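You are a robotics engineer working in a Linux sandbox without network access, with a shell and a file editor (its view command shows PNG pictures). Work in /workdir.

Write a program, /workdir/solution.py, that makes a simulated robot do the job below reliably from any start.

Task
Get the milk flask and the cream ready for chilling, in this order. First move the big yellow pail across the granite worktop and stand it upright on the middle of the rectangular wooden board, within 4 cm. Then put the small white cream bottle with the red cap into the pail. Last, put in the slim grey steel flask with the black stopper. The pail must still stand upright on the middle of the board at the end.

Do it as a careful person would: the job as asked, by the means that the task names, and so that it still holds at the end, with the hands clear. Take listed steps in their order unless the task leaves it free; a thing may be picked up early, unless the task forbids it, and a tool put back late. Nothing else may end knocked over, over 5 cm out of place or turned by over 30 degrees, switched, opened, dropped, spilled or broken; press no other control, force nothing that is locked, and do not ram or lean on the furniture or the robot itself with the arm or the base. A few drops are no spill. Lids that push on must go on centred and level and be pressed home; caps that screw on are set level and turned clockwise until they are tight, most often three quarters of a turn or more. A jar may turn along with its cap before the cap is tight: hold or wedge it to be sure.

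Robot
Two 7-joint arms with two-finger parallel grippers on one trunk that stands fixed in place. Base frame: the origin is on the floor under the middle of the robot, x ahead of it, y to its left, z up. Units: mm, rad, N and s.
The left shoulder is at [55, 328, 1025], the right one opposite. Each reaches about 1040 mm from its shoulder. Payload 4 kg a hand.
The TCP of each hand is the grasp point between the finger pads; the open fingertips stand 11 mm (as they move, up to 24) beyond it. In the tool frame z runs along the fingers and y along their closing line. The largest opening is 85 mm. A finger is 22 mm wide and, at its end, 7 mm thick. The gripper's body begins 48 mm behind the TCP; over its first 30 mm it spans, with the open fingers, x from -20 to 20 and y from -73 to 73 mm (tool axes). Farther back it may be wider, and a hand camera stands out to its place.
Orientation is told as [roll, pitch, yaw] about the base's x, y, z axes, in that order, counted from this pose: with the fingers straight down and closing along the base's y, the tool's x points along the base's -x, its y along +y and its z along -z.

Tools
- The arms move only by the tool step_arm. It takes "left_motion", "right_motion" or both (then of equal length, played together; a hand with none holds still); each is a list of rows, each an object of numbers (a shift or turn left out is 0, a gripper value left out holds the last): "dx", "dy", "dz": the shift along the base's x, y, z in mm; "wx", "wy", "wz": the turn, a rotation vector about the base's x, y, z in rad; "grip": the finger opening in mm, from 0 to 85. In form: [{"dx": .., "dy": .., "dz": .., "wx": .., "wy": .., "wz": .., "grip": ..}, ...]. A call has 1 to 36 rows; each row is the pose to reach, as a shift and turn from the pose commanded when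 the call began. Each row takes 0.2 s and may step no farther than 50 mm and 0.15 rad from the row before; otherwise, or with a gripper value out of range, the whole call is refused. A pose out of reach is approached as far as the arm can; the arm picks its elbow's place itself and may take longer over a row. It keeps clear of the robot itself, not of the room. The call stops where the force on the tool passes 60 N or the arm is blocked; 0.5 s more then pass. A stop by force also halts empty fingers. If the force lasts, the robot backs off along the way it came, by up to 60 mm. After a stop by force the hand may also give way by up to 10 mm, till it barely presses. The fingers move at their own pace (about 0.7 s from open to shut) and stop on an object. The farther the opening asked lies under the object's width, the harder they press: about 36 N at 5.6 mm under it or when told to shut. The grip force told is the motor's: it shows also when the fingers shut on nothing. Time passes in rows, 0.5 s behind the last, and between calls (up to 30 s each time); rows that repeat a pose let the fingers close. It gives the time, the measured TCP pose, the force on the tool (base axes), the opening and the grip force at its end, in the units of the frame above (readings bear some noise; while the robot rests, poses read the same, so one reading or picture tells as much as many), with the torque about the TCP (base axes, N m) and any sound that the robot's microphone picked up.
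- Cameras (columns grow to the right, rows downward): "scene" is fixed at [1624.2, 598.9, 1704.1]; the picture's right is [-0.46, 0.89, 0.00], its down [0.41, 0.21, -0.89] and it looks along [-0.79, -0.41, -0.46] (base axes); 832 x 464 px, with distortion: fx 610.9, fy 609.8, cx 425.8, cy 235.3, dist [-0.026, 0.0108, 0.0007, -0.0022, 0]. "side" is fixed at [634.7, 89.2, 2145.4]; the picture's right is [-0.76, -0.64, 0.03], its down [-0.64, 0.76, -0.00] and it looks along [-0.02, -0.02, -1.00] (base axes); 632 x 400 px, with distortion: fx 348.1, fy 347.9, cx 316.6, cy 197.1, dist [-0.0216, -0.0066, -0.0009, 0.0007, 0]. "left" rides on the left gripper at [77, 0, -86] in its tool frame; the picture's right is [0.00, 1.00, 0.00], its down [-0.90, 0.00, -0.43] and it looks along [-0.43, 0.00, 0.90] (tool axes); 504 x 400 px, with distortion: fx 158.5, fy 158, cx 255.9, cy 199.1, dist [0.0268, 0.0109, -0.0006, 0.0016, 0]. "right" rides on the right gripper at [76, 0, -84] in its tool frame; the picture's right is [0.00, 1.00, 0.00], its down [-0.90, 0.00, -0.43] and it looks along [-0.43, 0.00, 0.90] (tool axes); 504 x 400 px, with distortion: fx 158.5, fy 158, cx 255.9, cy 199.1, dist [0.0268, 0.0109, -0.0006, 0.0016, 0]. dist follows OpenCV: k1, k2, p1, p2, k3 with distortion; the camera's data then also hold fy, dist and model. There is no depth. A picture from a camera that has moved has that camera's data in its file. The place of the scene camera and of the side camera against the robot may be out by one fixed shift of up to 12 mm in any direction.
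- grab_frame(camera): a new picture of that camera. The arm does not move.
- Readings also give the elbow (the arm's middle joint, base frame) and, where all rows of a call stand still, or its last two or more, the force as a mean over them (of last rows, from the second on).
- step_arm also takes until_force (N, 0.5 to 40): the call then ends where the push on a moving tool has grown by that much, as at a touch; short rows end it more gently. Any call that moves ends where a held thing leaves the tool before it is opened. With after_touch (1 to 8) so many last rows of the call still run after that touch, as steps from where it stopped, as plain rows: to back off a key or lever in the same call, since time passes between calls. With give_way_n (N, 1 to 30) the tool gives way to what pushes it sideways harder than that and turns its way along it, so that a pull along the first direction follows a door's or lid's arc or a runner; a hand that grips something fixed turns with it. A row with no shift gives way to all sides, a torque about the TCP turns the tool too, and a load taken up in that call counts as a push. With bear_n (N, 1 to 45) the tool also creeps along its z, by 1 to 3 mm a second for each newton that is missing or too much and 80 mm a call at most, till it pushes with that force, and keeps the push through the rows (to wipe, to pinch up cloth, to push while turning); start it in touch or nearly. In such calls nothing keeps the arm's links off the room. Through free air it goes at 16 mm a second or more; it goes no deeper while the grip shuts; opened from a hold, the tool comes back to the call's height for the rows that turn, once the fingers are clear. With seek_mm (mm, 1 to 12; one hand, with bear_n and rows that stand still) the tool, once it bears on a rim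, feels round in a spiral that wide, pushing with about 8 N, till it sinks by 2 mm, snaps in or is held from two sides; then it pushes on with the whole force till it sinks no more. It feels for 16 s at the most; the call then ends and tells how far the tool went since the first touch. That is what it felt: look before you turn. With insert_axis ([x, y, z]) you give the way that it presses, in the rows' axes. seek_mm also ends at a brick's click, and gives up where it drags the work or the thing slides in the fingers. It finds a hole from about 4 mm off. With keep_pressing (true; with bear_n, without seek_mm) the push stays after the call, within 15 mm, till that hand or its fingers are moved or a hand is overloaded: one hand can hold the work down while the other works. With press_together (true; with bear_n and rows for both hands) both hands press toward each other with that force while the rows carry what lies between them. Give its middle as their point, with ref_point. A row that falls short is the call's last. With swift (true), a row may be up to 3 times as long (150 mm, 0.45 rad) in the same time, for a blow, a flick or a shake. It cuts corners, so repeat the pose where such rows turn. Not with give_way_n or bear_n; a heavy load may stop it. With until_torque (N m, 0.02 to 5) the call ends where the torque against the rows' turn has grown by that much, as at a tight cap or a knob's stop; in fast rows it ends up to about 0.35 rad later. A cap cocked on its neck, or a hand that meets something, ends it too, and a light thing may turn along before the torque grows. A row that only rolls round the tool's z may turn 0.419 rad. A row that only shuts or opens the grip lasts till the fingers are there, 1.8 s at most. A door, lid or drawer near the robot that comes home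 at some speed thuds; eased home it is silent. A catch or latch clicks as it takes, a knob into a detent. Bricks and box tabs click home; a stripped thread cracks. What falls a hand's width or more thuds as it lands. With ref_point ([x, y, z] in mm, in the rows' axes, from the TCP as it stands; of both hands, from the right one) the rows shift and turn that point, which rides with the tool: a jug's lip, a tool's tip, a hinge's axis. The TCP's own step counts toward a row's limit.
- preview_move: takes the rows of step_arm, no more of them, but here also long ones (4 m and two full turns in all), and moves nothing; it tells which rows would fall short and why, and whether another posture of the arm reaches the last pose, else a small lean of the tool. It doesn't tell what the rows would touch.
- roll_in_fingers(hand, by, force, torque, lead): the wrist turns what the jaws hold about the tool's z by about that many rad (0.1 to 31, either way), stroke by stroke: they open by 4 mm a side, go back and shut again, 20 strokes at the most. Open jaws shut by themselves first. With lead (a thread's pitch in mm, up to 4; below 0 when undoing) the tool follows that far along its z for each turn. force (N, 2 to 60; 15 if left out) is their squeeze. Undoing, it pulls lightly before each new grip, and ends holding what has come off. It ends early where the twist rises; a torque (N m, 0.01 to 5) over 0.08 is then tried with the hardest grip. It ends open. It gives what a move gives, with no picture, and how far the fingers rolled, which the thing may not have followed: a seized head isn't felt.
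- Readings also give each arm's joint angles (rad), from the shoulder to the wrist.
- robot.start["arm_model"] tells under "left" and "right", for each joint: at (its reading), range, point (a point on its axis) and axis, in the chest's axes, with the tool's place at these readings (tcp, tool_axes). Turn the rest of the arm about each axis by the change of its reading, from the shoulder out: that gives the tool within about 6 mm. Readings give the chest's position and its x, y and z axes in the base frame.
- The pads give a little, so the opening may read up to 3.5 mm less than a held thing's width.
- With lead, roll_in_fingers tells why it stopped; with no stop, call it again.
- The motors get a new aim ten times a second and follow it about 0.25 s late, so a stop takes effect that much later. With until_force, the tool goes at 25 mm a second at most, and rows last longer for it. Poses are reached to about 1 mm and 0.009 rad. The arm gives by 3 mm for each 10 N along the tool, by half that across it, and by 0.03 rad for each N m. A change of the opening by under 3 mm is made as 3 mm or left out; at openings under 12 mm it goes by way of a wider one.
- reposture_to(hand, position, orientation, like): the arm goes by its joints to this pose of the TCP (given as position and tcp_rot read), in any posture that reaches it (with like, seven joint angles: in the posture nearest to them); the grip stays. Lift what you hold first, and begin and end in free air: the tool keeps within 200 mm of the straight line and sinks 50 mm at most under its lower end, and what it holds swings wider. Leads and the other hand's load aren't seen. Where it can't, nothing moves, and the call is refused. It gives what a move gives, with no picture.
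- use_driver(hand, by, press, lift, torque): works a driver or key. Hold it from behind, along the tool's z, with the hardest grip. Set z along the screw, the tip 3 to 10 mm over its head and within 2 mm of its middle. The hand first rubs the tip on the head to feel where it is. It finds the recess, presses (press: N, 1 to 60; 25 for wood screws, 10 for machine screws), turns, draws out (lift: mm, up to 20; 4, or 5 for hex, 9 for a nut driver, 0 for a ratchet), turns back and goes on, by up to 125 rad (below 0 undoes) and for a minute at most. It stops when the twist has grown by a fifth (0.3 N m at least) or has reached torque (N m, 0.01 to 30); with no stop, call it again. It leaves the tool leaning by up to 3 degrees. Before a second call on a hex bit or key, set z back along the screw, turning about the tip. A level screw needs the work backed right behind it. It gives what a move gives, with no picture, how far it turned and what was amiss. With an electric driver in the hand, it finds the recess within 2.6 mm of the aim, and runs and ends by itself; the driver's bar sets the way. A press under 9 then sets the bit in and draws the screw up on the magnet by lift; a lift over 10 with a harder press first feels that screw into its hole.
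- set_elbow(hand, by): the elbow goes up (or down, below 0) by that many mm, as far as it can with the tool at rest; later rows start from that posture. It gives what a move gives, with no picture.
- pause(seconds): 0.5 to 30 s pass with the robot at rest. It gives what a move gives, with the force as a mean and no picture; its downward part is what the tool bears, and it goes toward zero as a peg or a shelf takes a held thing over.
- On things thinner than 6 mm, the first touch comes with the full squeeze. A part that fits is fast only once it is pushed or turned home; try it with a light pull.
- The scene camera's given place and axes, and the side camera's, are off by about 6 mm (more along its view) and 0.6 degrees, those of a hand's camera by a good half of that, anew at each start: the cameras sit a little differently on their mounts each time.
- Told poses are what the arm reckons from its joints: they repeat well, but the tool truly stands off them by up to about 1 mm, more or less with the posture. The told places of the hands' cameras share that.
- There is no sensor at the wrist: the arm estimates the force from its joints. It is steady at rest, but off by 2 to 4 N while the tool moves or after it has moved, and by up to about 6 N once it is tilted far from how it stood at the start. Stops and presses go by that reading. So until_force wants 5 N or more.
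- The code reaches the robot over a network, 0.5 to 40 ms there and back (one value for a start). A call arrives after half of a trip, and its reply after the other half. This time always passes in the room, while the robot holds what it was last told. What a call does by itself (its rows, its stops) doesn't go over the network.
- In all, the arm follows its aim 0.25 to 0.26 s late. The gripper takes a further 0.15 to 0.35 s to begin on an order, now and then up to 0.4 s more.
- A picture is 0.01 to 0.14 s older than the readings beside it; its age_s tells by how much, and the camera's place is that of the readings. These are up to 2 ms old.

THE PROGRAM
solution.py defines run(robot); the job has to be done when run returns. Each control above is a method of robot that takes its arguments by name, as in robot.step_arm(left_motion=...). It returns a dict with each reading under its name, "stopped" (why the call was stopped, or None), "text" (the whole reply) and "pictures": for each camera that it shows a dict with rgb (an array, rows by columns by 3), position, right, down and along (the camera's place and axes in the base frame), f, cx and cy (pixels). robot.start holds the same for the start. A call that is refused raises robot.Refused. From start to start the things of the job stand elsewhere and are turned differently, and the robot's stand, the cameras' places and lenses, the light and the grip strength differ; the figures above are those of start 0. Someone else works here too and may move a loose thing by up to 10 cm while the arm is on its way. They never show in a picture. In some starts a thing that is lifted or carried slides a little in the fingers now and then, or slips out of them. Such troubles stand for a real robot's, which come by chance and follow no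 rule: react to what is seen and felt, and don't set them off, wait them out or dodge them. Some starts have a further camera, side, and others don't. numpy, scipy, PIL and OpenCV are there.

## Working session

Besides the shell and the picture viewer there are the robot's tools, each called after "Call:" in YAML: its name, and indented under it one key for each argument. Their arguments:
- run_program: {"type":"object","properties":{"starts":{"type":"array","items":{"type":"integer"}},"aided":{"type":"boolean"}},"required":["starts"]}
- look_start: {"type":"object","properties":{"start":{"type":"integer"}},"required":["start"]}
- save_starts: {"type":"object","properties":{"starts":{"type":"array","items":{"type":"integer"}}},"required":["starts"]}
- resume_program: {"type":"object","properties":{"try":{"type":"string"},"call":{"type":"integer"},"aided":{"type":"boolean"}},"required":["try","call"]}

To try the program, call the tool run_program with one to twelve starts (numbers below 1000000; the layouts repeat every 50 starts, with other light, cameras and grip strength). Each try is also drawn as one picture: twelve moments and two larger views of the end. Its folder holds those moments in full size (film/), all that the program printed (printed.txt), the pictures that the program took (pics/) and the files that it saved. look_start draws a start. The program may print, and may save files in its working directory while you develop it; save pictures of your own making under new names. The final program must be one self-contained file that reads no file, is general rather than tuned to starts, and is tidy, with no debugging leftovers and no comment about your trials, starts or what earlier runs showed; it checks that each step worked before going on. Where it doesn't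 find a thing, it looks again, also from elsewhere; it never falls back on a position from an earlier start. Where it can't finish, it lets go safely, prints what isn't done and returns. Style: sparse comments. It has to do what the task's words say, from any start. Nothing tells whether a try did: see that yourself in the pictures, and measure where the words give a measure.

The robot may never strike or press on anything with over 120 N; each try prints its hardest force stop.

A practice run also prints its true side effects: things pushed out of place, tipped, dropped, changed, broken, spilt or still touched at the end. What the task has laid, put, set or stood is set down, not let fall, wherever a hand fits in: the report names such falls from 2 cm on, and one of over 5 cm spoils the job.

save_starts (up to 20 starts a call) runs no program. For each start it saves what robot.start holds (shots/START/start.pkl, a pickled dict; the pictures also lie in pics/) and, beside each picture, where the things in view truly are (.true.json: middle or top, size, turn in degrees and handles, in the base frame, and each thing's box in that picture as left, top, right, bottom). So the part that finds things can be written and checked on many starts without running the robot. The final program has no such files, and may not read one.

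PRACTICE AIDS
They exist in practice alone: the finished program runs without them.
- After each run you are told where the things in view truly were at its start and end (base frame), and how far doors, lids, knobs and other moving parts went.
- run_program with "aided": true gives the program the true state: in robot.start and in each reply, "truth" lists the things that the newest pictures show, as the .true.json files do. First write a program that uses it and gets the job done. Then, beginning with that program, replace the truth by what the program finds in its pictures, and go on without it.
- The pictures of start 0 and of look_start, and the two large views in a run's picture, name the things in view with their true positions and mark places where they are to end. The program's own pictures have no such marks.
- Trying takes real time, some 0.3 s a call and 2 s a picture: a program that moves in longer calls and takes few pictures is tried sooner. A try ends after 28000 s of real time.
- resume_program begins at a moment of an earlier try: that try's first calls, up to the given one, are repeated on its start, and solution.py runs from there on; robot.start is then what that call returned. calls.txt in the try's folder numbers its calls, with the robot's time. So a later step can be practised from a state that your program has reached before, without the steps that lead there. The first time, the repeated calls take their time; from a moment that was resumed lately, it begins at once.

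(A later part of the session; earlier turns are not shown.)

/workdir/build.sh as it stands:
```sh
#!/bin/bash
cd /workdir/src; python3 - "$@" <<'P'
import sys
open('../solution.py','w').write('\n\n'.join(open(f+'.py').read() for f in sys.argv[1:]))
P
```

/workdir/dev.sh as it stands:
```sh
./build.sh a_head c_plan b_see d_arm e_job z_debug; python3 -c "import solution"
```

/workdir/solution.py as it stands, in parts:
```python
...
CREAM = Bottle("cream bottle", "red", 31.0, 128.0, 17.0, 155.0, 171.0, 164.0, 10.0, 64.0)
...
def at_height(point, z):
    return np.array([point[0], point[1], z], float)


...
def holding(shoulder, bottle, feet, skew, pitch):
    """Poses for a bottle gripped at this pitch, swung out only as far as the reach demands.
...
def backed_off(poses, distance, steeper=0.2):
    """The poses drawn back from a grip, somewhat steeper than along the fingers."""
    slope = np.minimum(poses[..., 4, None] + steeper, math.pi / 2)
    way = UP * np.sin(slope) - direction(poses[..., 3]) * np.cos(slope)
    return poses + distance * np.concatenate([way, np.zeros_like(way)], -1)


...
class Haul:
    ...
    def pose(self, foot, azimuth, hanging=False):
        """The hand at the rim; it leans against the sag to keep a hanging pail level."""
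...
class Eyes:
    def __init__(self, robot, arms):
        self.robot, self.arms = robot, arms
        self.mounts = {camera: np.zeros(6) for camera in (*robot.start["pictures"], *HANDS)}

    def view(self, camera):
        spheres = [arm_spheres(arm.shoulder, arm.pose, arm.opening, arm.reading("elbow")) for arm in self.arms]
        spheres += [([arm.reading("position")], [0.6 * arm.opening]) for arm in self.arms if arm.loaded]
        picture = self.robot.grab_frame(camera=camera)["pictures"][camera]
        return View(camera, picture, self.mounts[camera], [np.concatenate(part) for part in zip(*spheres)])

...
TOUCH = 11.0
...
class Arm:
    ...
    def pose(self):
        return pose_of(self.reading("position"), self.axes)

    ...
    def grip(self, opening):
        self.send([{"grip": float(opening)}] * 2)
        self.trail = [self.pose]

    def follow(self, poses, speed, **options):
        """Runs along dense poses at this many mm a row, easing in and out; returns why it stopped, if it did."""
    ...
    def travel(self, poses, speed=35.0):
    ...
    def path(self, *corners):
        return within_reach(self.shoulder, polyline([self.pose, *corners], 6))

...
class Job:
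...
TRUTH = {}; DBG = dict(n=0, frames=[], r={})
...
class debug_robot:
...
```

Call:
run_program:
  starts: [139,102,110,128,141]
  aided: true

```text
start 139: the program ran to its end; ended at 409 s after 214 calls; force stops 0; side effects: none; picture: runs/030_start139/film.png
truly, at the start (base frame, mm): bucket middle [597.0, 437.0, 1032.0], turned -44.0 degrees; wooden board middle [833.0, 286.0, 908.0], turned -129.0 degrees; cream bottle middle [780.0, -72.0, 984.0], turned -152.0 degrees; pail top [597.0, 437.0, 904.0], turned -44.0 degrees; steel flask middle [882.0, -211.0, 1017.0], turned 128.0 degrees; bucket handle middle [504.0, 342.0, 1138.0], turned to 93.0 degrees (shut 93.0, open -93.0); oven function knob middle [406.0, -422.0, 792.0], turned to 0.0 degrees (shut 0.0, open 120.0); oven temperature knob middle [493.0, -315.0, 792.0], turned to 0.0 degrees (shut 0.0, open 255.0); front left burner knob middle [320.0, -527.0, 792.0], turned to 0.0 degrees (shut 0.0, open 180.0); oven timer knob middle [577.0, -211.0, 792.0], turned to 0.0 degrees (shut 0.0, open 240.0); back left burner knob middle [269.0, -589.0, 792.0], turned to 0.0 degrees (shut 0.0, open 180.0); black scarf middle [158.0, 681.0, 946.0], its own corners [[127.0, 860.0, 903.0], [32.0, 682.0, 846.0], [181.0, 562.0, 851.0], [328.0, 682.0, 906.0]], 46% lying open
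truly, at the end (base frame, mm): bucket middle [831.0, 289.0, 1048.0], turned -55.0 degrees; wooden board middle [833.0, 286.0, 908.0], turned -129.0 degrees; cream bottle middle [577.0, 268.0, 31.0], turned 81.0 degrees; pail top [831.0, 289.0, 920.0], turned -55.0 degrees; steel flask middle [882.0, -211.0, 1017.0], turned 128.0 degrees; bucket handle middle [723.0, 212.0, 1154.0], turned to 93.0 degrees (shut 93.0, open -93.0)
truly, parts that move: bucket handle turns from 93 (shut) to -93 (open) degrees: 93 at the start, 93 to 93 on the way, 93 at the end; oven function knob turns from 0 (shut) to 120 (open) degrees: 0 at the start, 0 to 0 on the way, 0 at the end; oven temperature knob turns from 0 (shut) to 255 (open) degrees: 0 at the start, 0 to 0 on the way, 0 at the end; front left burner knob turns from 0 (shut) to 180 (open) degrees: 0 at the start, 0 to 0 on the way, 0 at the end; oven timer knob turns from 0 (shut) to 240 (open) degrees: 0 at the start, 0 to 0 on the way, 0 at the end; back left burner knob turns from 0 (shut) to 180 (open) degrees: 0 at the start, 0 to 0 on the way, 0 at the end; kettle switch turns from 0 (shut) to 14 (open) degrees: 0 at the start, 0 to 0 on the way, 0 at the end; kettle lid turns from 0 (shut) to 82 (open) degrees: -0 at the start, -0 to -0 on the way, -0 at the end
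Looking again: injected drop.
Looking again: the load slipped out of the left hand.
Looking again: injected drop.
Looking again: the cream bottle is nowhere to be seen standing.
Not done: the cream bottle is not in the pail; the steel flask is not in the pail.

start 102: the program ran to its end; ended at 466 s after 267 calls; force stops 0; side effects: none; picture: runs/030_start102/film.png
truly, at the start (base frame, mm): bucket middle [612.0, 382.0, 1032.0], turned 144.0 degrees; wooden board middle [851.0, 230.0, 908.0], turned -129.0 degrees; cream bottle middle [830.0, -72.0, 984.0], turned 107.0 degrees; pail top [612.0, 382.0, 904.0], turned 144.0 degrees; steel flask middle [936.0, -309.0, 1017.0], turned 164.0 degrees; bucket handle middle [689.0, 489.0, 1138.0], turned to 93.0 degrees (shut 93.0, open -93.0); oven temperature knob middle [510.0, -371.0, 792.0], turned to 0.0 degrees (shut 0.0, open 255.0); oven function knob middle [423.0, -478.0, 792.0], turned to 0.0 degrees (shut 0.0, open 120.0); black scarf middle [176.0, 625.0, 946.0], its own corners [[145.0, 804.0, 903.0], [50.0, 626.0, 846.0], [199.0, 506.0, 851.0], [346.0, 626.0, 906.0]], 46% lying open; oven timer knob middle [595.0, -267.0, 792.0], turned to 0.0 degrees (shut 0.0, open 240.0); front left burner knob middle [337.0, -584.0, 792.0], turned to 0.0 degrees (shut 0.0, open 180.0)
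truly, at the end (base frame, mm): bucket middle [848.0, 226.0, 1048.0], turned 113.0 degrees; wooden board middle [851.0, 230.0, 908.0], turned -129.0 degrees; cream bottle middle [890.0, 258.0, 1004.0], turned -64.0 degrees; pail top [848.0, 226.0, 920.0], turned 113.0 degrees; steel flask middle [864.0, 177.0, 1037.0], turned -170.0 degrees
truly, parts that move: bucket handle turns from 93 (shut) to -93 (open) degrees: 93 at the start, 93 to 93 on the way, 93 at the end; oven temperature knob turns from 0 (shut) to 255 (open) degrees: 0 at the start, 0 to 0 on the way, 0 at the end; oven function knob turns from 0 (shut) to 120 (open) degrees: 0 at the start, 0 to 0 on the way, 0 at the end; oven timer knob turns from 0 (shut) to 240 (open) degrees: 0 at the start, 0 to 0 on the way, 0 at the end; front left burner knob turns from 0 (shut) to 180 (open) degrees: 0 at the start, 0 to 0 on the way, 0 at the end; kettle switch turns from 0 (shut) to 14 (open) degrees: 0 at the start, 0 to 0 on the way, 0 at the end; kettle lid turns from 0 (shut) to 82 (open) degrees: -0 at the start, -0 to -0 on the way, -0 at the end
Looking again: injected drop.
Looking again: injected drop.
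Looking again: injected drop.
Done: the pail stands on the board with the cream and the flask in it.

start 110: the program ran to its end; ended at 232 s after 115 calls; force stops 0; side effects: none; picture: runs/030_start110/film.png
truly, at the start (base frame, mm): bucket middle [628.0, 436.0, 1032.0], turned -130.0 degrees; wooden board middle [854.0, 270.0, 908.0], turned -130.0 degrees; cream bottle middle [711.0, -116.0, 984.0], turned -94.0 degrees; pail top [628.0, 436.0, 904.0], turned -130.0 degrees; steel flask middle [910.0, -173.0, 1017.0], turned 145.0 degrees; bucket handle middle [527.0, 523.0, 1138.0], turned to 93.0 degrees (shut 93.0, open -93.0); oven function knob middle [409.0, -428.0, 792.0], turned to 0.0 degrees (shut 0.0, open 120.0); oven temperature knob middle [499.0, -323.0, 792.0], turned to 0.0 degrees (shut 0.0, open 255.0); front left burner knob middle [321.0, -531.0, 792.0], turned to 0.0 degrees (shut 0.0, open 180.0); lid middle [711.0, -116.0, 1063.0], turned -94.0 degrees; oven timer knob middle [586.0, -221.0, 792.0], turned to 0.0 degrees (shut 0.0, open 240.0); black scarf middle [188.0, 681.0, 946.0], its own corners [[162.0, 861.0, 903.0], [63.0, 684.0, 846.0], [209.0, 561.0, 851.0], [359.0, 678.0, 906.0]], 46% lying open; back left burner knob middle [269.0, -592.0, 792.0], turned to 0.0 degrees (shut 0.0, open 180.0)
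truly, at the end (base frame, mm): bucket middle [854.0, 270.0, 1048.0], turned -151.0 degrees; wooden board middle [854.0, 270.0, 908.0], turned -131.0 degrees; cream bottle middle [488.0, -208.0, 84.0], turned -66.0 degrees; pail top [854.0, 270.0, 920.0], turned -151.0 degrees; steel flask middle [910.0, -173.0, 1017.0], turned 145.0 degrees; bucket handle middle [790.0, 387.0, 1154.0], turned to 93.0 degrees (shut 93.0, open -93.0)
truly, parts that move: bucket handle turns from 93 (shut) to -93 (open) degrees: 93 at the start, 93 to 93 on the way, 93 at the end; oven function knob turns from 0 (shut) to 120 (open) degrees: 0 at the start, 0 to 0 on the way, 0 at the end; oven temperature knob turns from 0 (shut) to 255 (open) degrees: 0 at the start, 0 to 0 on the way, 0 at the end; front left burner knob turns from 0 (shut) to 180 (open) degrees: 0 at the start, 0 to 0 on the way, 0 at the end; oven timer knob turns from 0 (shut) to 240 (open) degrees: 0 at the start, 0 to 0 on the way, 0 at the end; back left burner knob turns from 0 (shut) to 180 (open) degrees: 0 at the start, 0 to 0 on the way, 0 at the end; kettle switch turns from 0 (shut) to 14 (open) degrees: 0 at the start, 0 to 0 on the way, 0 at the end; kettle lid turns from 0 (shut) to 82 (open) degrees: -0 at the start, -0 to -0 on the way, -0 at the end
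Looking again: injected drop.
Looking again: the cream bottle is nowhere to be seen standing.
Not done: the cream bottle is not in the pail; the steel flask is not in the pail.

start 128: the program ran to its end; ended at 395 s after 203 calls; force stops 0; side effects: none; picture: runs/030_start128/film.png
truly, at the start (base frame, mm): bucket middle [556.0, 306.0, 1032.0], turned 42.0 degrees; wooden board middle [802.0, 137.0, 908.0], turned -137.0 degrees; cream bottle middle [627.0, -226.0, 984.0], turned -22.0 degrees; pail top [556.0, 306.0, 904.0], turned 42.0 degrees; steel flask middle [834.0, -448.0, 1017.0], turned 20.0 degrees; lid middle [627.0, -226.0, 1063.0], turned -22.0 degrees; bucket handle middle [644.0, 207.0, 1138.0], turned to 93.0 degrees (shut 93.0, open -93.0); oven temperature knob middle [381.0, -411.0, 792.0], turned to 0.0 degrees (shut 0.0, open 255.0); oven timer knob middle [479.0, -319.0, 792.0], turned to 0.0 degrees (shut 0.0, open 240.0); oven function knob middle [280.0, -504.0, 792.0], turned to 0.0 degrees (shut 0.0, open 120.0); black scarf middle [188.0, 623.0, 946.0], its own corners [[183.0, 804.0, 903.0], [64.0, 640.0, 846.0], [195.0, 501.0, 851.0], [357.0, 599.0, 906.0]], 46% lying open; bombilla straw middle [638.0, 605.0, 990.0], turned 65.0 degrees; steel mate cup middle [644.0, 625.0, 945.0], turned -137.0 degrees
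truly, at the end (base frame, mm): bucket middle [803.0, 140.0, 1048.0], turned 40.0 degrees; wooden board middle [802.0, 137.0, 908.0], turned -137.0 degrees; cream bottle middle [852.0, 129.0, 1004.0], turned 166.0 degrees; pail top [803.0, 140.0, 920.0], turned 40.0 degrees; steel flask middle [795.0, 189.0, 1037.0], turned 76.0 degrees; steel flask stopper middle [795.0, 189.0, 1147.0], turned 76.0 degrees
truly, parts that move: bucket handle turns from 93 (shut) to -93 (open) degrees: 93 at the start, 93 to 93 on the way, 93 at the end; oven temperature knob turns from 0 (shut) to 255 (open) degrees: 0 at the start, 0 to 0 on the way, 0 at the end; oven timer knob turns from 0 (shut) to 240 (open) degrees: 0 at the start, 0 to 0 on the way, 0 at the end; oven function knob turns from 0 (shut) to 120 (open) degrees: 0 at the start, 0 to 0 on the way, 0 at the end; kettle switch turns from 0 (shut) to 14 (open) degrees: 0 at the start, 0 to 0 on the way, 0 at the end; kettle lid turns from 0 (shut) to 82 (open) degrees: -0 at the start, -0 to -0 on the way, -0 at the end
Looking again: injected drop.
Looking again: injected drop.
Looking again: injected drop.
Done: the pail stands on the board with the cream and the flask in it.

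start 141: the program ran to its end; ended at 178 s after 163 calls; force stops 0; side effects: none; picture: runs/030_start141/film.png
truly, at the start (base frame, mm): bucket middle [677.0, 373.0, 1032.0], turned -136.0 degrees; wooden board middle [887.0, 187.0, 908.0], turned -136.0 degrees; cream bottle middle [837.0, -161.0, 984.0], turned 69.0 degrees; pail top [677.0, 373.0, 904.0], turned -136.0 degrees; steel flask middle [724.0, -211.0, 1017.0], turned -44.0 degrees; bucket handle middle [585.0, 469.0, 1138.0], turned to 93.0 degrees (shut 93.0, open -93.0); oven temperature knob middle [479.0, -371.0, 792.0], turned to 0.0 degrees (shut 0.0, open 255.0); oven function knob middle [380.0, -467.0, 792.0], turned to 0.0 degrees (shut 0.0, open 120.0); steel flask stopper middle [724.0, -211.0, 1127.0], turned -44.0 degrees; black scarf middle [262.0, 658.0, 946.0], its own corners [[252.0, 839.0, 903.0], [137.0, 673.0, 846.0], [272.0, 536.0, 851.0], [431.0, 639.0, 906.0]], 46% lying open; oven timer knob middle [575.0, -277.0, 792.0], turned to 0.0 degrees (shut 0.0, open 240.0); front left burner knob middle [282.0, -562.0, 792.0], turned to 0.0 degrees (shut 0.0, open 180.0)
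truly, at the end (base frame, mm): bucket middle [884.0, 188.0, 1048.0], turned -168.0 degrees; wooden board middle [887.0, 187.0, 908.0], turned -136.0 degrees; cream bottle middle [807.0, -119.0, 931.0], turned 66.0 degrees; pail top [884.0, 188.0, 920.0], turned -168.0 degrees; steel flask middle [724.0, -211.0, 1017.0], turned -44.0 degrees; steel flask stopper middle [724.0, -211.0, 1127.0], turned -44.0 degrees; bucket handle middle [856.0, 318.0, 1154.0], turned to 93.0 degrees (shut 93.0, open -93.0)
truly, parts that move: bucket handle turns from 93 (shut) to -93 (open) degrees: 93 at the start, 93 to 93 on the way, 93 at the end; oven temperature knob turns from 0 (shut) to 255 (open) degrees: 0 at the start, 0 to 0 on the way, 0 at the end; oven function knob turns from 0 (shut) to 120 (open) degrees: 0 at the start, 0 to 0 on the way, 0 at the end; oven timer knob turns from 0 (shut) to 240 (open) degrees: 0 at the start, 0 to 0 on the way, 0 at the end; front left burner knob turns from 0 (shut) to 180 (open) degrees: 0 at the start, 0 to 0 on the way, 0 at the end; kettle switch turns from 0 (shut) to 14 (open) degrees: 0 at the start, 0 to 0 on the way, 0 at the end; kettle lid turns from 0 (shut) to 82 (open) degrees: -0 at the start, -0 to -0 on the way, -0 at the end
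Looking again: injected drop.
Looking again: there is no way to pick up the fallen cream bottle.
Not done: the cream bottle is not in the pail; the steel flask is not in the pail.
```

```bash
cd /workdir; for s in 139 110 141 102 128; do echo == $s; grep "INJECT\|rescue\|preview\|TROUBLE the\|carry cream\|down stopped\|lying cream" runs/030_start$s/log.txt | sed 's/stopped in row.*tool got//' | cut -c1-170; done
```

```text
== 139
carry cream bottle left pitch 47 skews 0 -6 [865.3 248.6 920. ] merit 17 STOW
INJECT [ 773.8  -67.  1085.9] [ 0.5 -0.2  0. ]
carry cream bottle left pitch 47 skews 0 -6 [864.  248.7 920. ] merit 17 STOW
TROUBLE the load slipped out of the left hand 146.9
  lying cream bottle vote 0.85 412
  rescue merits [22. 22. 22. 21. 21. 21.]
rescue left [897.1  89.4 931.    0.8] grip [866.3  59.2 937. ] [ -0.9  59.4 -53.2] goal [719.4 -77.3 937.4] [ 14.3  66.4 -35.8]
  down  [-0.4 -0.1  6.1] [ 0.7  1.1 -0.1  0.4  0.4  1.4 -1.6]
  lying cream bottle vote 1.56 570
  rescue merits [56. 56. 53. 53. 53. 51.]
rescue left [753.2 -47.8 931.    0.8] grip [759.7 -36.6 937.4] [ -64.3   66.5 -111.1] goal [782.7  79.1 998.2] [8.1 8.9 0. ]
  down  [ 1.1  0.4 -0.3] [ 0.9  0.9  0.6  1.6 -1.  -0.7  0.2]
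carry cream bottle left pitch 47 skews 8 -6 [864.6 248.9 920. ] merit 17 STOW
INJECT [ 783.7   83.  1086.1] [0.5 0.1 0. ]
  lying cream bottle vote -0.86 27
  lying cream bottle vote -0.86 27
  lying cream bottle vote -1.01 50
  lying cream bottle vote -1.01 50
  lying cream bottle vote -1.01 50
  lying cream bottle vote -1.31 50
  lying cream bottle vote -1.61 50
  lying cream bottle vote -1.61 50
  lying cream bottle vote -1.61 50
  lying cream bottle vote -1.91 50
  lying cream bottle vote -1.91 50
  lying cream bottle vote -2.21 50
  lying cream bottle vote -2.43 102
TROUBLE the cream bottle is nowhere to be seen standing 409.1
== 110
carry cream bottle left pitch 47 skews 0 -6 [887.7 230.8 920. ] merit 17 STOW
INJECT [ 707.    78.1 1362.4] [ 0.1 -0.1  0. ]
  lying cream bottle vote -0.63 248
  lying cream bottle vote -0.82 308
  lying cream bottle vote -0.82 334
  lying cream bottle vote -0.98 356
  lying cream bottle vote -1.16 374
  lying cream bottle vote -1.46 377
  lying cream bottle vote -1.64 389
  lying cream bottle vote -1.84 400
  lying cream bottle vote -1.85 400
  lying cream bottle vote -2.15 401
  lying cream bottle vote -2.15 401
  lying cream bottle vote -2.2 428
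  lying cream bottle vote -1.91 446
TROUBLE the cream bottle is nowhere to be seen standing 232.5
== 141
carry cream bottle left pitch 39 skews -16 0 [642.  243.7 900. ] merit 13 RELAY
INJECT [ 829.4 -151.1 1085.1] [-0.2 -0.5  0. ]
  lying cream bottle vote 1.38 507
  rescue merits [78. 78. 78. 78. 77. 76.]
    preview refused [ 819.5 -120.9  936.7   -0.6    1.     2.9] [658.2 285.5 968.3   0.6   0.6   0. ]
    preview refused [ 795.2 -111.3  936.9   -0.5    1.     3. ] [629.  270.8 994.4  -0.9   0.6   0. ]
    preview refused [ 804.5 -115.1  936.9   -0.5    1.     3. ] [613.7 269.6 984.4   0.8   0.6   0. ]
    preview refused [ 804.5 -115.1  936.9   -0.5    1.     3. ] [613.7 269.6 984.4   0.8   0.6   0. ]
    preview refused [ 799.8 -112.4  937.    -0.7    1.     2.7] [614.3 293.7 989.8  -0.9   0.5   0. ]
    preview refused [ 804.5 -115.1  936.9   -0.5    1.     3. ] [613.7 269.6 984.4   0.8   0.6   0. ]
    preview refused [ 799.8 -112.4  937.    -0.7    1.     2.7] [614.3 293.7 989.8  -0.9   0.5   0. ]
    preview refused [ 819.5 -120.9  936.7   -0.6    1.     2.9] [658.2 285.5 968.3   0.6   0.6   0. ]
    preview refused [ 781.2 -105.1  936.8   -0.6    1.     2.9] [ 629.1  263.2 1009.7   -0.9    0.6    0. ]
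    preview refused [ 780.5 -104.8  937.    -0.7    1.     2.8] [ 629.   263.6 1010.4   -0.9    0.5    0. ]
    preview refused [ 782.1 -106.2  937.2   -0.5    1.1    3. ] [ 628.5  269.4 1008.4    0.8    0.5    0. ]
    preview refused [ 811.1 -117.4  936.8   -0.6    1.     2.8] [651.4 293.2 977.4  -0.8   0.6   0. ]
    preview refused [ 795.2 -111.3  936.9   -0.5    1.     3. ] [629.  270.8 994.4  -0.9   0.6   0. ]
    preview refused [ 781.3 -104.9  937.1   -0.8    1.1    2.7] [ 621.7  293.8 1009.7   -0.9    0.5    0. ]
    preview refused [ 799.8 -112.4  937.    -0.7    1.     2.7] [614.3 293.7 989.8  -0.9   0.5   0. ]
    preview refused [ 782.1 -106.2  937.2   -0.5    1.1    3. ] [ 628.5  269.4 1008.4    0.8    0.5    0. ]
    preview refused [ 799.3 -112.8  937.2   -0.6    1.1    2.9] [ 928.2 -277.7  990.     0.7    0.5    0. ]
    preview refused [ 800.8 -113.5  937.2   -0.6    1.1    2.9] [ 927.4 -276.5  988.4    0.5    0.5    0. ]
    preview refused [ 803.5 -114.5  936.9   -0.6    1.     2.9] [ 928.  -277.2  985.5    0.6    0.5    0. ]
    preview refused [ 800.8 -113.5  937.2   -0.6    1.1    2.9] [ 926.9 -282.8  988.4    0.3    0.5    0. ]
    preview refused [ 811.1 -117.4  936.8   -0.6    1.     2.8] [651.4 293.2 977.4  -0.8   0.6   0. ]
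    preview refused [ 781.2 -105.1  936.8   -0.6    1.     2.9] [ 629.1  263.2 1009.7   -0.9    0.6    0. ]
    preview refused [ 814.6 -119.2  936.8   -0.5    1.     3. ] [ 919.9 -305.7  973.5    0.4    0.6    0. ]
    preview refused [ 805.2 -115.1  937.    -0.6    1.     2.9] [ 926.9 -319.5  983.7    0.1    0.5    0. ]
    preview refused [ 780.5 -104.8  937.    -0.7    1.     2.8] [ 629.   263.6 1010.4   -0.9    0.5    0. ]
    preview refused [ 820.3 -121.5  937.1   -0.5    1.     3. ] [ 926.8 -333.6  967.3   -0.     0.5    0. ]
    preview refused [ 788.9 -108.5  937.    -0.6    1.     2.9] [ 651.7  293.6 1001.3   -0.9    0.5    0. ]
    preview refused [ 814.6 -119.2  936.8   -0.5    1.     3. ] [ 905.8 -314.7  973.5    0.7    0.6    0. ]
    preview refused [ 812.2 -118.   936.9   -0.6    1.     2.9] [ 911.9 -333.4  976.2   -0.     0.5    0. ]
    preview refused [ 795.2 -111.3  936.9   -0.5    1.     3. ] [629.  270.8 994.4  -0.9   0.6   0. ]
    preview refused [ 788.  -108.2  937.    -0.6    1.     2.9] [ 898.  -307.1 1002.2    0.6    0.5    0. ]
    preview refused [ 813.2 -118.6  936.9   -0.5    1.     3. ] [ 912.2 -350.2  975.     0.3    0.6    0. ]
    preview refused [ 819.5 -120.9  936.7   -0.6    1.     2.9] [658.2 285.5 968.3   0.6   0.6   0. ]
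    preview refused [ 796.1 -111.4  937.1   -0.6    1.1    2.9] [ 897.8 -322.2  993.5    0.6    0.5    0. ]
    preview refused [ 817.8 -120.5  937.2   -0.6    1.1    3. ] [ 912.9 -359.9  970.1    0.6    0.5    0. ]
    preview refused [ 817.3 -120.3  936.9   -0.6    1.     2.9] [ 899.2 -293.3  970.5    0.9    0.6    0. ]
    preview refused [ 798.1 -112.3  937.1   -0.6    1.1    2.9] [ 919.2 -341.4  991.4    0.     0.5    0. ]
    preview refused [ 798.9 -112.7  937.2   -0.6    1.1    2.9] [ 904.8 -328.9  990.5    0.4    0.5    0. ]
    preview refused [ 805.2 -115.1  937.    -0.6    1.     2.9] [ 904.5 -297.2  983.7    0.2    0.5    0. ]
    preview refused [ 810.3 -117.5  937.3   -0.5    1.1    3. ] [ 904.3 -335.2  978.1    0.2    0.4    0. ]
    preview refused [ 808.7 -116.9  936.9   -0.5    1.     3. ] [ 912.4 -343.3  979.8    0.4    0.6    0. ]
    preview refused [ 807.6 -116.2  937.2   -0.6    1.1    2.9] [ 898.  -307.5  981.1    0.7    0.5    0. ]
    preview refused [ 781.3 -104.9  937.1   -0.8    1.1    2.7] [ 621.7  293.8 1009.7   -0.9    0.5    0. ]
    preview refused [ 807.6 -116.3  937.2   -0.6    1.1    2.9] [ 889.5 -328.3  981.1    0.4    0.5    0. ]
    preview refused [ 816.6 -120.   936.9   -0.5    1.     3. ] [ 904.9 -350.9  971.3    0.4    0.5    0. ]
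    preview refused [ 817.8 -120.5  937.2   -0.6    1.1    3. ] [ 899.  -278.5  970.1    0.9    0.5    0. ]
    preview refused [ 807.3 -116.2  937.    -0.5    1.     3. ] [ 881.9 -318.7  981.3    0.     0.5    0. ]
    preview refused [ 796.  -111.5  936.8   -0.6    1.     2.9] [ 889.8 -305.3  993.6    0.3    0.6    0. ]
    preview refused [ 811.1 -117.4  936.8   -0.6    1.     2.8] [651.4 293.2 977.4  -0.8   0.6   0. ]
    preview refused [ 797.9 -111.9  936.9   -0.6    1.     2.8] [681.2 292.2 991.7   0.8   0.6   0. ]
    preview refused [ 797.9 -111.9  936.9   -0.6    1.     2.8] [681.2 292.2 991.7   0.8   0.6   0. ]
    preview refused [ 799.7 -113.3  936.8   -0.5    1.     3. ] [681.8 300.9 989.5  -0.9   0.6   0. ]
    preview refused [ 781.2 -105.1  936.8   -0.6    1.     2.9] [ 629.1  263.2 1009.7   -0.9    0.6    0. ]
    preview refused [ 782.1 -106.2  937.2   -0.5    1.1    3. ] [ 628.5  269.4 1008.4    0.8    0.5    0. ]
    preview refused [ 780.5 -104.8  937.    -0.7    1.     2.8] [ 629.   263.6 1010.4   -0.9    0.5    0. ]
    preview refused [ 788.9 -108.5  937.    -0.6    1.     2.9] [ 651.7  293.6 1001.3   -0.9    0.5    0. ]
    preview refused [ 781.3 -104.9  937.1   -0.8    1.1    2.7] [ 621.7  293.8 1009.7   -0.9    0.5    0. ]
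    preview refused [ 783.1 -106.   937.    -0.6    1.     2.8] [ 674.3  293.7 1007.6   -0.9    0.5    0. ]
    preview refused [ 787.3 -107.9  936.8   -0.6    1.     2.9] [ 687.7  301.1 1003.     0.5    0.6    0. ]
    preview refused [ 781.2 -105.1  936.8   -0.6    1.     2.9] [ 680.8  292.7 1009.7    0.7    0.6    0. ]
    preview refused [ 781.2 -105.1  936.8   -0.6    1.     2.9] [ 680.8  292.7 1009.7    0.7    0.6    0. ]
    preview refused [ 790.4 -108.7  936.8   -0.7    1.     2.8] [696.3 308.1 999.8  -0.8   0.6   0. ]
    preview refused [ 799.8 -113.4  937.    -0.5    1.     3. ] [702.4 308.9 989.4   0.4   0.5   0. ]
TROUBLE there is no way to pick up the fallen cream bottle 172.0
== 102
carry cream bottle left pitch 49 skews 0 -12 [874.6 178.  920. ] merit 16 STOW
INJECT [ 819.3  -67.2 1116.9] [0.  0.5 0. ]
  lying cream bottle vote 2.92 499
  rescue merits [85. 85. 85. 85. 85. 85.]
rescue right [ 716.2 -123.8  931.     3.8] grip [ 708.3 -129.   937.3] [ 25.5  64.  167.7] goal [ 843.2 -201.7  994.9] [-34.1  25.5   0. ]
carry cream bottle right pitch 41 skews 0 0 [ 719.2 -141.4  900. ] merit 14 RELAY
INJECT [ 840.6 -207.8 1091.8] [-0.2  0.4  0. ]
carry cream bottle right pitch 41 skews 0 0 [ 736.  -117.7  900. ] merit 14 RELAY
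INJECT [ 760.8 -185.9 1119.6] [ 0.1 -0.1  0. ]
carry cream bottle left pitch 47 skews 0 6 [890.9 257.7 920. ] merit 16 STOW
== 128
carry cream bottle left pitch 47 skews 0 0 [838.9  96.7 920. ] merit 18 STOW
INJECT [ 620.3 -223.  1086.2] [ 0.3 -0.4  0. ]
carry cream bottle left pitch 47 skews 0 0 [839.5  97.9 920. ] merit 18 STOW
INJECT [ 615.5 -212.6 1090.2] [0.2 0.5 0. ]
carry cream bottle left pitch 47 skews 0 0 [839.2  98.  920. ] merit 18 STOW
INJECT [ 646.1 -105.1 1272.3] [-0.1  0.1  0. ]
  lying cream bottle vote 1.74 356
  rescue merits [87. 87. 87. 87. 87. 87.]
rescue right [ 559.  -219.6  931.     3.9] grip [ 542.3 -237.7  937.2] [  55.9   61.6 -168.6] goal [ 725.5 -294.2 1010.1] [27.4 27.9  0. ]
  down  [ 0.2 -0.3 -2.1] [ 2.1 -1.2  1.6  1.9  1.9  0.5 -0.8]
carry cream bottle left pitch 41 skews 0 0 [855.8 127.2 920. ] merit 11 STOW
```

```bash
cd /workdir; sed -n 54,70p runs/024_start249/calls.txt | tr '\n' ';'; ./dev.sh; cat > inj_grip.py <<'E'

def run(robot):
    robot.start['pictures'].update({c: robot.grab_frame(camera=c)['pictures'][c] for c in ('scene',)})
    job = Job(debug_robot(robot)); arm = job.arms[1]
    b = replace(CREAM, grip_height=106.0, grip_lead=8.0, opening=85.0)
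    def rel():
        t = TRUTH['cream bottle']; return f"{np.round(np.array(t['centre']) - arm.pose[:3]).astype(int).tolist()} t{t['tilt']} o{arm.opening:.0f}"
    for k in range(6):
        job.eyes.view('right')
        if TRUTH['cream bottle']['tilt'] > 10: break
        foot = at_height(TRUTH['cream bottle']['centre'], 900)
        H = lambda f: holding(arm.shoulder, b, np.array(f), 0.0, 0.7)[0]
        arm.grip(85)
        arm.travel(arm.path(backed_off(H(foot), 80, 0)), 30); arm.travel(arm.path(H(foot)), 15)
        arm.grip(0); out = [rel()]
        for d in ([0, 0, 50], [0, 70, 70], [30, -30, 50], [0, 70, 70], [0, 0, 50]):
            st = arm.follow(arm.path(H(foot + d)), 12); out.append(rel())
            if st: out.append(st[:60]); break
        arm.follow(arm.path(H(foot)), 5, until_force=TOUCH); arm.grip(85)
        print(round(job.readings['t']), ' | '.join(out))
        arm.travel(arm.path(backed_off(arm.pose, 80, 0)), 15)
E
cat inj_grip.py >> solution.py
```

```text
54 106.7 s step_arm;55 106.7 s grab_frame;56 106.8 s grab_frame;57 106.8 s grab_frame;58 106.9 s grab_frame;59 114.0 s step_arm;60 115.9 s step_arm;61 115.9 s grab_frame;62 117.7 s step_arm;63 117.7 s grab_frame;64 119.4 s step_arm;65 119.4 s grab_frame;66 121.0 s step_arm;67 121.0 s grab_frame;68 122.6 s step_arm;69 124.3 s step_arm;70 125.8 s pause;
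```

Call:
resume_program:
  try: "024_start249"
  call: 60
  aided: true

```text
start 249: the program ran to its end; ended at 234 s after 68 calls; force stops 0; side effects: none; picture: runs/031_start249/film.png
truly, at the start (base frame, mm): bucket middle [622.0, 209.0, 1032.0], turned -147.0 degrees; wooden board middle [836.0, -30.0, 908.0], turned -127.0 degrees; cream bottle middle [679.0, -343.0, 984.0], turned 50.0 degrees; pail top [622.0, 209.0, 904.0], turned -147.0 degrees; steel flask middle [811.0, -526.0, 1017.0], turned 37.0 degrees; bucket handle middle [549.0, 320.0, 1138.0], turned to 93.0 degrees (shut 93.0, open -93.0); lid middle [679.0, -343.0, 1063.0], turned 50.0 degrees; black scarf middle [265.0, 570.0, 946.0], its own corners [[273.0, 752.0, 903.0], [142.0, 597.0, 846.0], [262.0, 449.0, 851.0], [431.0, 535.0, 906.0]], 46% lying open; oven timer knob middle [484.0, -391.0, 792.0], turned to 0.0 degrees (shut 0.0, open 240.0); oven temperature knob middle [379.0, -474.0, 792.0], turned to 0.0 degrees (shut 0.0, open 255.0); linen cloth middle [387.0, 681.0, 915.0], its own corners [[302.0, 1058.0, 901.0], [45.0, 771.0, 901.0], [425.0, 290.0, 901.0], [713.0, 530.0, 905.0]], 73% lying open; spectacles middle [372.0, 777.0, 982.0], turned -167.0 degrees; oven function knob middle [272.0, -560.0, 792.0], turned to 0.0 degrees (shut 0.0, open 120.0); bombilla straw middle [712.0, 519.0, 990.0], turned 61.0 degrees; steel mate cup middle [719.0, 539.0, 945.0], turned -141.0 degrees
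truly, at the end (base frame, mm): bucket middle [838.0, -33.0, 1048.0], turned 178.0 degrees; wooden board middle [836.0, -30.0, 908.0], turned -127.0 degrees; cream bottle middle [682.0, -318.0, 984.0], turned 46.0 degrees; pail top [838.0, -33.0, 920.0], turned 178.0 degrees; steel flask middle [811.0, -526.0, 1017.0], turned 37.0 degrees; lid middle [682.0, -318.0, 1063.0], turned 46.0 degrees; steel flask stopper middle [811.0, -526.0, 1127.0], turned 37.0 degrees; oven timer knob middle [484.0, -391.0, 792.0], turned to 0.0 degrees (shut 0.0, open 240.0); kettle cord middle [933.0, -324.0, 904.0]; kettle plug middle [917.0, -192.0, 921.0], turned -51.0 degrees; oven temperature knob middle [379.0, -474.0, 792.0], turned to 0.0 degrees (shut 0.0, open 255.0); thermos jug middle [1003.0, -459.0, 1050.0], turned 84.0 degrees; thermos jug stopper middle [1000.0, -484.0, 1192.0], turned 84.0 degrees; kettle switch middle [1017.0, -166.0, 938.0], turned to 0.0 degrees (shut 0.0, open 14.0)
truly, parts that move: bucket handle turns from 93 (shut) to -93 (open) degrees: 93 at the start, 93 to 93 on the way, 93 at the end; oven timer knob turns from 0 (shut) to 240 (open) degrees: 0 at the start, 0 to 0 on the way, 0 at the end; oven temperature knob turns from 0 (shut) to 255 (open) degrees: 0 at the start, 0 to 0 on the way, 0 at the end; oven function knob turns from 0 (shut) to 120 (open) degrees: 0 at the start, 0 to 0 on the way, 0 at the end; kettle lid turns from 0 (shut) to 82 (open) degrees: -0 at the start, -0 to -0 on the way, -0 at the end; kettle switch turns from 0 (shut) to 14 (open) degrees: 0 at the start, 0 to 0 on the way, 0 at the end
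129 [6, 0, -27] t0 o61 | [6, 0, -84] t1 o33 | stopped in row 7 (right hand): the held thing left the tool;
143 [6, 0, -27] t0 o60 | [10, 0, -84] t1 o33 | stopped in row 7 (right hand): the held thing left the tool;
168 [6, -1, -28] t0 o60 | [6, 0, -27] t0 o60 | [6, 0, -28] t0 o60 | [5, 0, -28] t0 o60 | [6, 0, -28] t0 o60 | [6, 0, -27] t0 o60
192 [6, 0, -27] t0 o60 | [6, 0, -27] t0 o60 | [6, 0, -27] t0 o60 | [5, 0, -27] t0 o60 | [6, 0, -28] t1 o60 | [5, 0, -27] t0 o60
207 [7, 0, -27] t0 o60 | [8, 1, -50] t1 o60 | [5, -1, -85] t1 o34 | stopped in row 4 (right hand): the held thing left the tool;
232 [6, 0, -28] t0 o61 | [6, 0, -28] t1 o61 | [6, 1, -28] t0 o61 | [4, 0, -29] t1 o60 | [5, 0, -28] t1 o60 | [5, 0, -28] t1 o60
```

```bash
cd /workdir; cat > solution.py <<'E'
def run(robot):
    def show(tag, r):
        t = [x for x in r.get('truth') or [] if x['name'] in ('cream bottle',)]
        print(tag, r['t'], r['left_position'], r['left_opening'], r['left_grip_force'], [(x['centre'], x['tilt'], round(x['centre'][2] - r['left_position'][2])) for x in t], (r.get('stopped') or '')[:70])
    show('start', robot.start)
    for i in range(4):
        r = robot.step_arm(left_motion=[dict(dz=z, dy=z / 2) for z in (6, 18, 30)]); show('up', r)
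        if r['left_opening'] < 10: break
E
```

```text
(no output)
```

Call:
resume_program:
  try: "024_start239"
  call: 69
  aided: true

```text
start 239: the program ran to its end; ended at 126 s after 3 calls; force stops 0; side effects: none; picture: runs/032_start239/film.png
truly, at the start (base frame, mm): bucket middle [597.0, 437.0, 1032.0], turned -44.0 degrees; wooden board middle [833.0, 286.0, 908.0], turned -129.0 degrees; cream bottle middle [780.0, -72.0, 984.0], turned -152.0 degrees; pail top [597.0, 437.0, 904.0], turned -44.0 degrees; steel flask middle [882.0, -211.0, 1017.0], turned 128.0 degrees; bucket handle middle [504.0, 342.0, 1138.0], turned to 93.0 degrees (shut 93.0, open -93.0); oven function knob middle [406.0, -422.0, 792.0], turned to 0.0 degrees (shut 0.0, open 120.0); oven temperature knob middle [493.0, -315.0, 792.0], turned to 0.0 degrees (shut 0.0, open 255.0); front left burner knob middle [320.0, -527.0, 792.0], turned to 0.0 degrees (shut 0.0, open 180.0); oven timer knob middle [577.0, -211.0, 792.0], turned to 0.0 degrees (shut 0.0, open 240.0); back left burner knob middle [269.0, -589.0, 792.0], turned to 0.0 degrees (shut 0.0, open 180.0); black scarf middle [158.0, 681.0, 946.0], its own corners [[127.0, 860.0, 903.0], [32.0, 682.0, 846.0], [181.0, 562.0, 851.0], [328.0, 682.0, 906.0]], 46% lying open
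truly, at the end (base frame, mm): bucket middle [831.0, 290.0, 1048.0], turned -55.0 degrees; wooden board middle [833.0, 286.0, 908.0], turned -129.0 degrees; cream bottle middle [854.0, -113.0, 931.0], turned -133.0 degrees; pail top [831.0, 290.0, 920.0], turned -55.0 degrees; steel flask middle [882.0, -211.0, 1017.0], turned 128.0 degrees; steel flask stopper middle [882.0, -211.0, 1127.0], turned 128.0 degrees; bucket handle middle [723.0, 214.0, 1154.0], turned to 93.0 degrees (shut 93.0, open -93.0); lid middle [912.0, -167.0, 931.0], turned -133.0 degrees; kettle plug middle [958.0, 75.0, 921.0], turned -39.0 degrees; thermos jug stopper middle [1101.0, -192.0, 1192.0], turned 96.0 degrees; kettle cord middle [1001.0, -50.0, 904.0]; kettle lid middle [1142.0, 63.0, 1115.0], turned to -0.0 degrees (shut 0.0, open 82.0); thermos jug middle [1099.0, -167.0, 1050.0], turned 96.0 degrees; kettle switch middle [1049.0, 122.0, 938.0], turned to 0.0 degrees (shut 0.0, open 14.0); kettle middle [1117.0, 50.0, 1014.0], turned -151.0 degrees; drinking bottle cap middle [1148.0, 213.0, 1178.0], turned -129.0 degrees
truly, parts that move: bucket handle turns from 93 (shut) to -93 (open) degrees: 93 at the start, 93 to 93 on the way, 93 at the end; oven function knob turns from 0 (shut) to 120 (open) degrees: 0 at the start, 0 to 0 on the way, 0 at the end; oven temperature knob turns from 0 (shut) to 255 (open) degrees: 0 at the start, 0 to 0 on the way, 0 at the end; front left burner knob turns from 0 (shut) to 180 (open) degrees: 0 at the start, 0 to 0 on the way, 0 at the end; oven timer knob turns from 0 (shut) to 240 (open) degrees: 0 at the start, 0 to 0 on the way, 0 at the end; back left burner knob turns from 0 (shut) to 180 (open) degrees: 0 at the start, 0 to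 0 on the way, 0 at the end; kettle switch turns from 0 (shut) to 14 (open) degrees: 0 at the start, 0 to 0 on the way, 0 at the end; kettle lid turns from 0 (shut) to 82 (open) degrees: -0 at the start, -0 to -0 on the way, -0 at the end
start 122.4 [773.3, -68.6, 1120.5] 33.2 22.8 [([779.0, -72.0, 1032.0], 0, -88)] 
up 123.6 [772.9, -53.9, 1151.7] 33.2 23.1 [([778.0, -57.0, 1063.0], 0, -89)] 
up 124.7 [773.1, -38.9, 1181.3] 33.2 23.5 [([778.0, -42.0, 1093.0], 0, -88)] 
up 126.3 [773.4, -24.2, 1210.8] 0.0 18.5 [([854.0, -113.0, 931.0], 90, -280)] stopped in row 3 (left hand): the held thing left the tool; the comman
```

```bash
cd /workdir && wc -l src/*.py && cat final.py dev.sh
```

```text
  105 src/a_head.py
  493 src/b_see.py
   39 src/b_stub.py
  461 src/c_plan.py
  148 src/d_arm.py
  331 src/e_job.py
   23 src/x_cal.py
   31 src/z_debug.py
 1631 total
import re
parts=[open(f'/workdir/src/{n}.py').read().strip('\n') for n in ('a_head','c_plan','b_see','d_arm','e_job')]
s='\n\n\n'.join(parts)+'\n'
s=s.replace(' or debug_hopeless([trouble])','').replace('debug_robot(robot)','robot')
s=''.join(l for l in s.splitlines(True) if not re.match(r'\s*(log|debug_\w+)\(',l))
assert 'debug' not in s and 'TRUTH' not in s and 'log(' not in s
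open('/workdir/solution.py','w').write(s)
./build.sh a_head c_plan b_see d_arm e_job z_debug; python3 -c "import solution"
```

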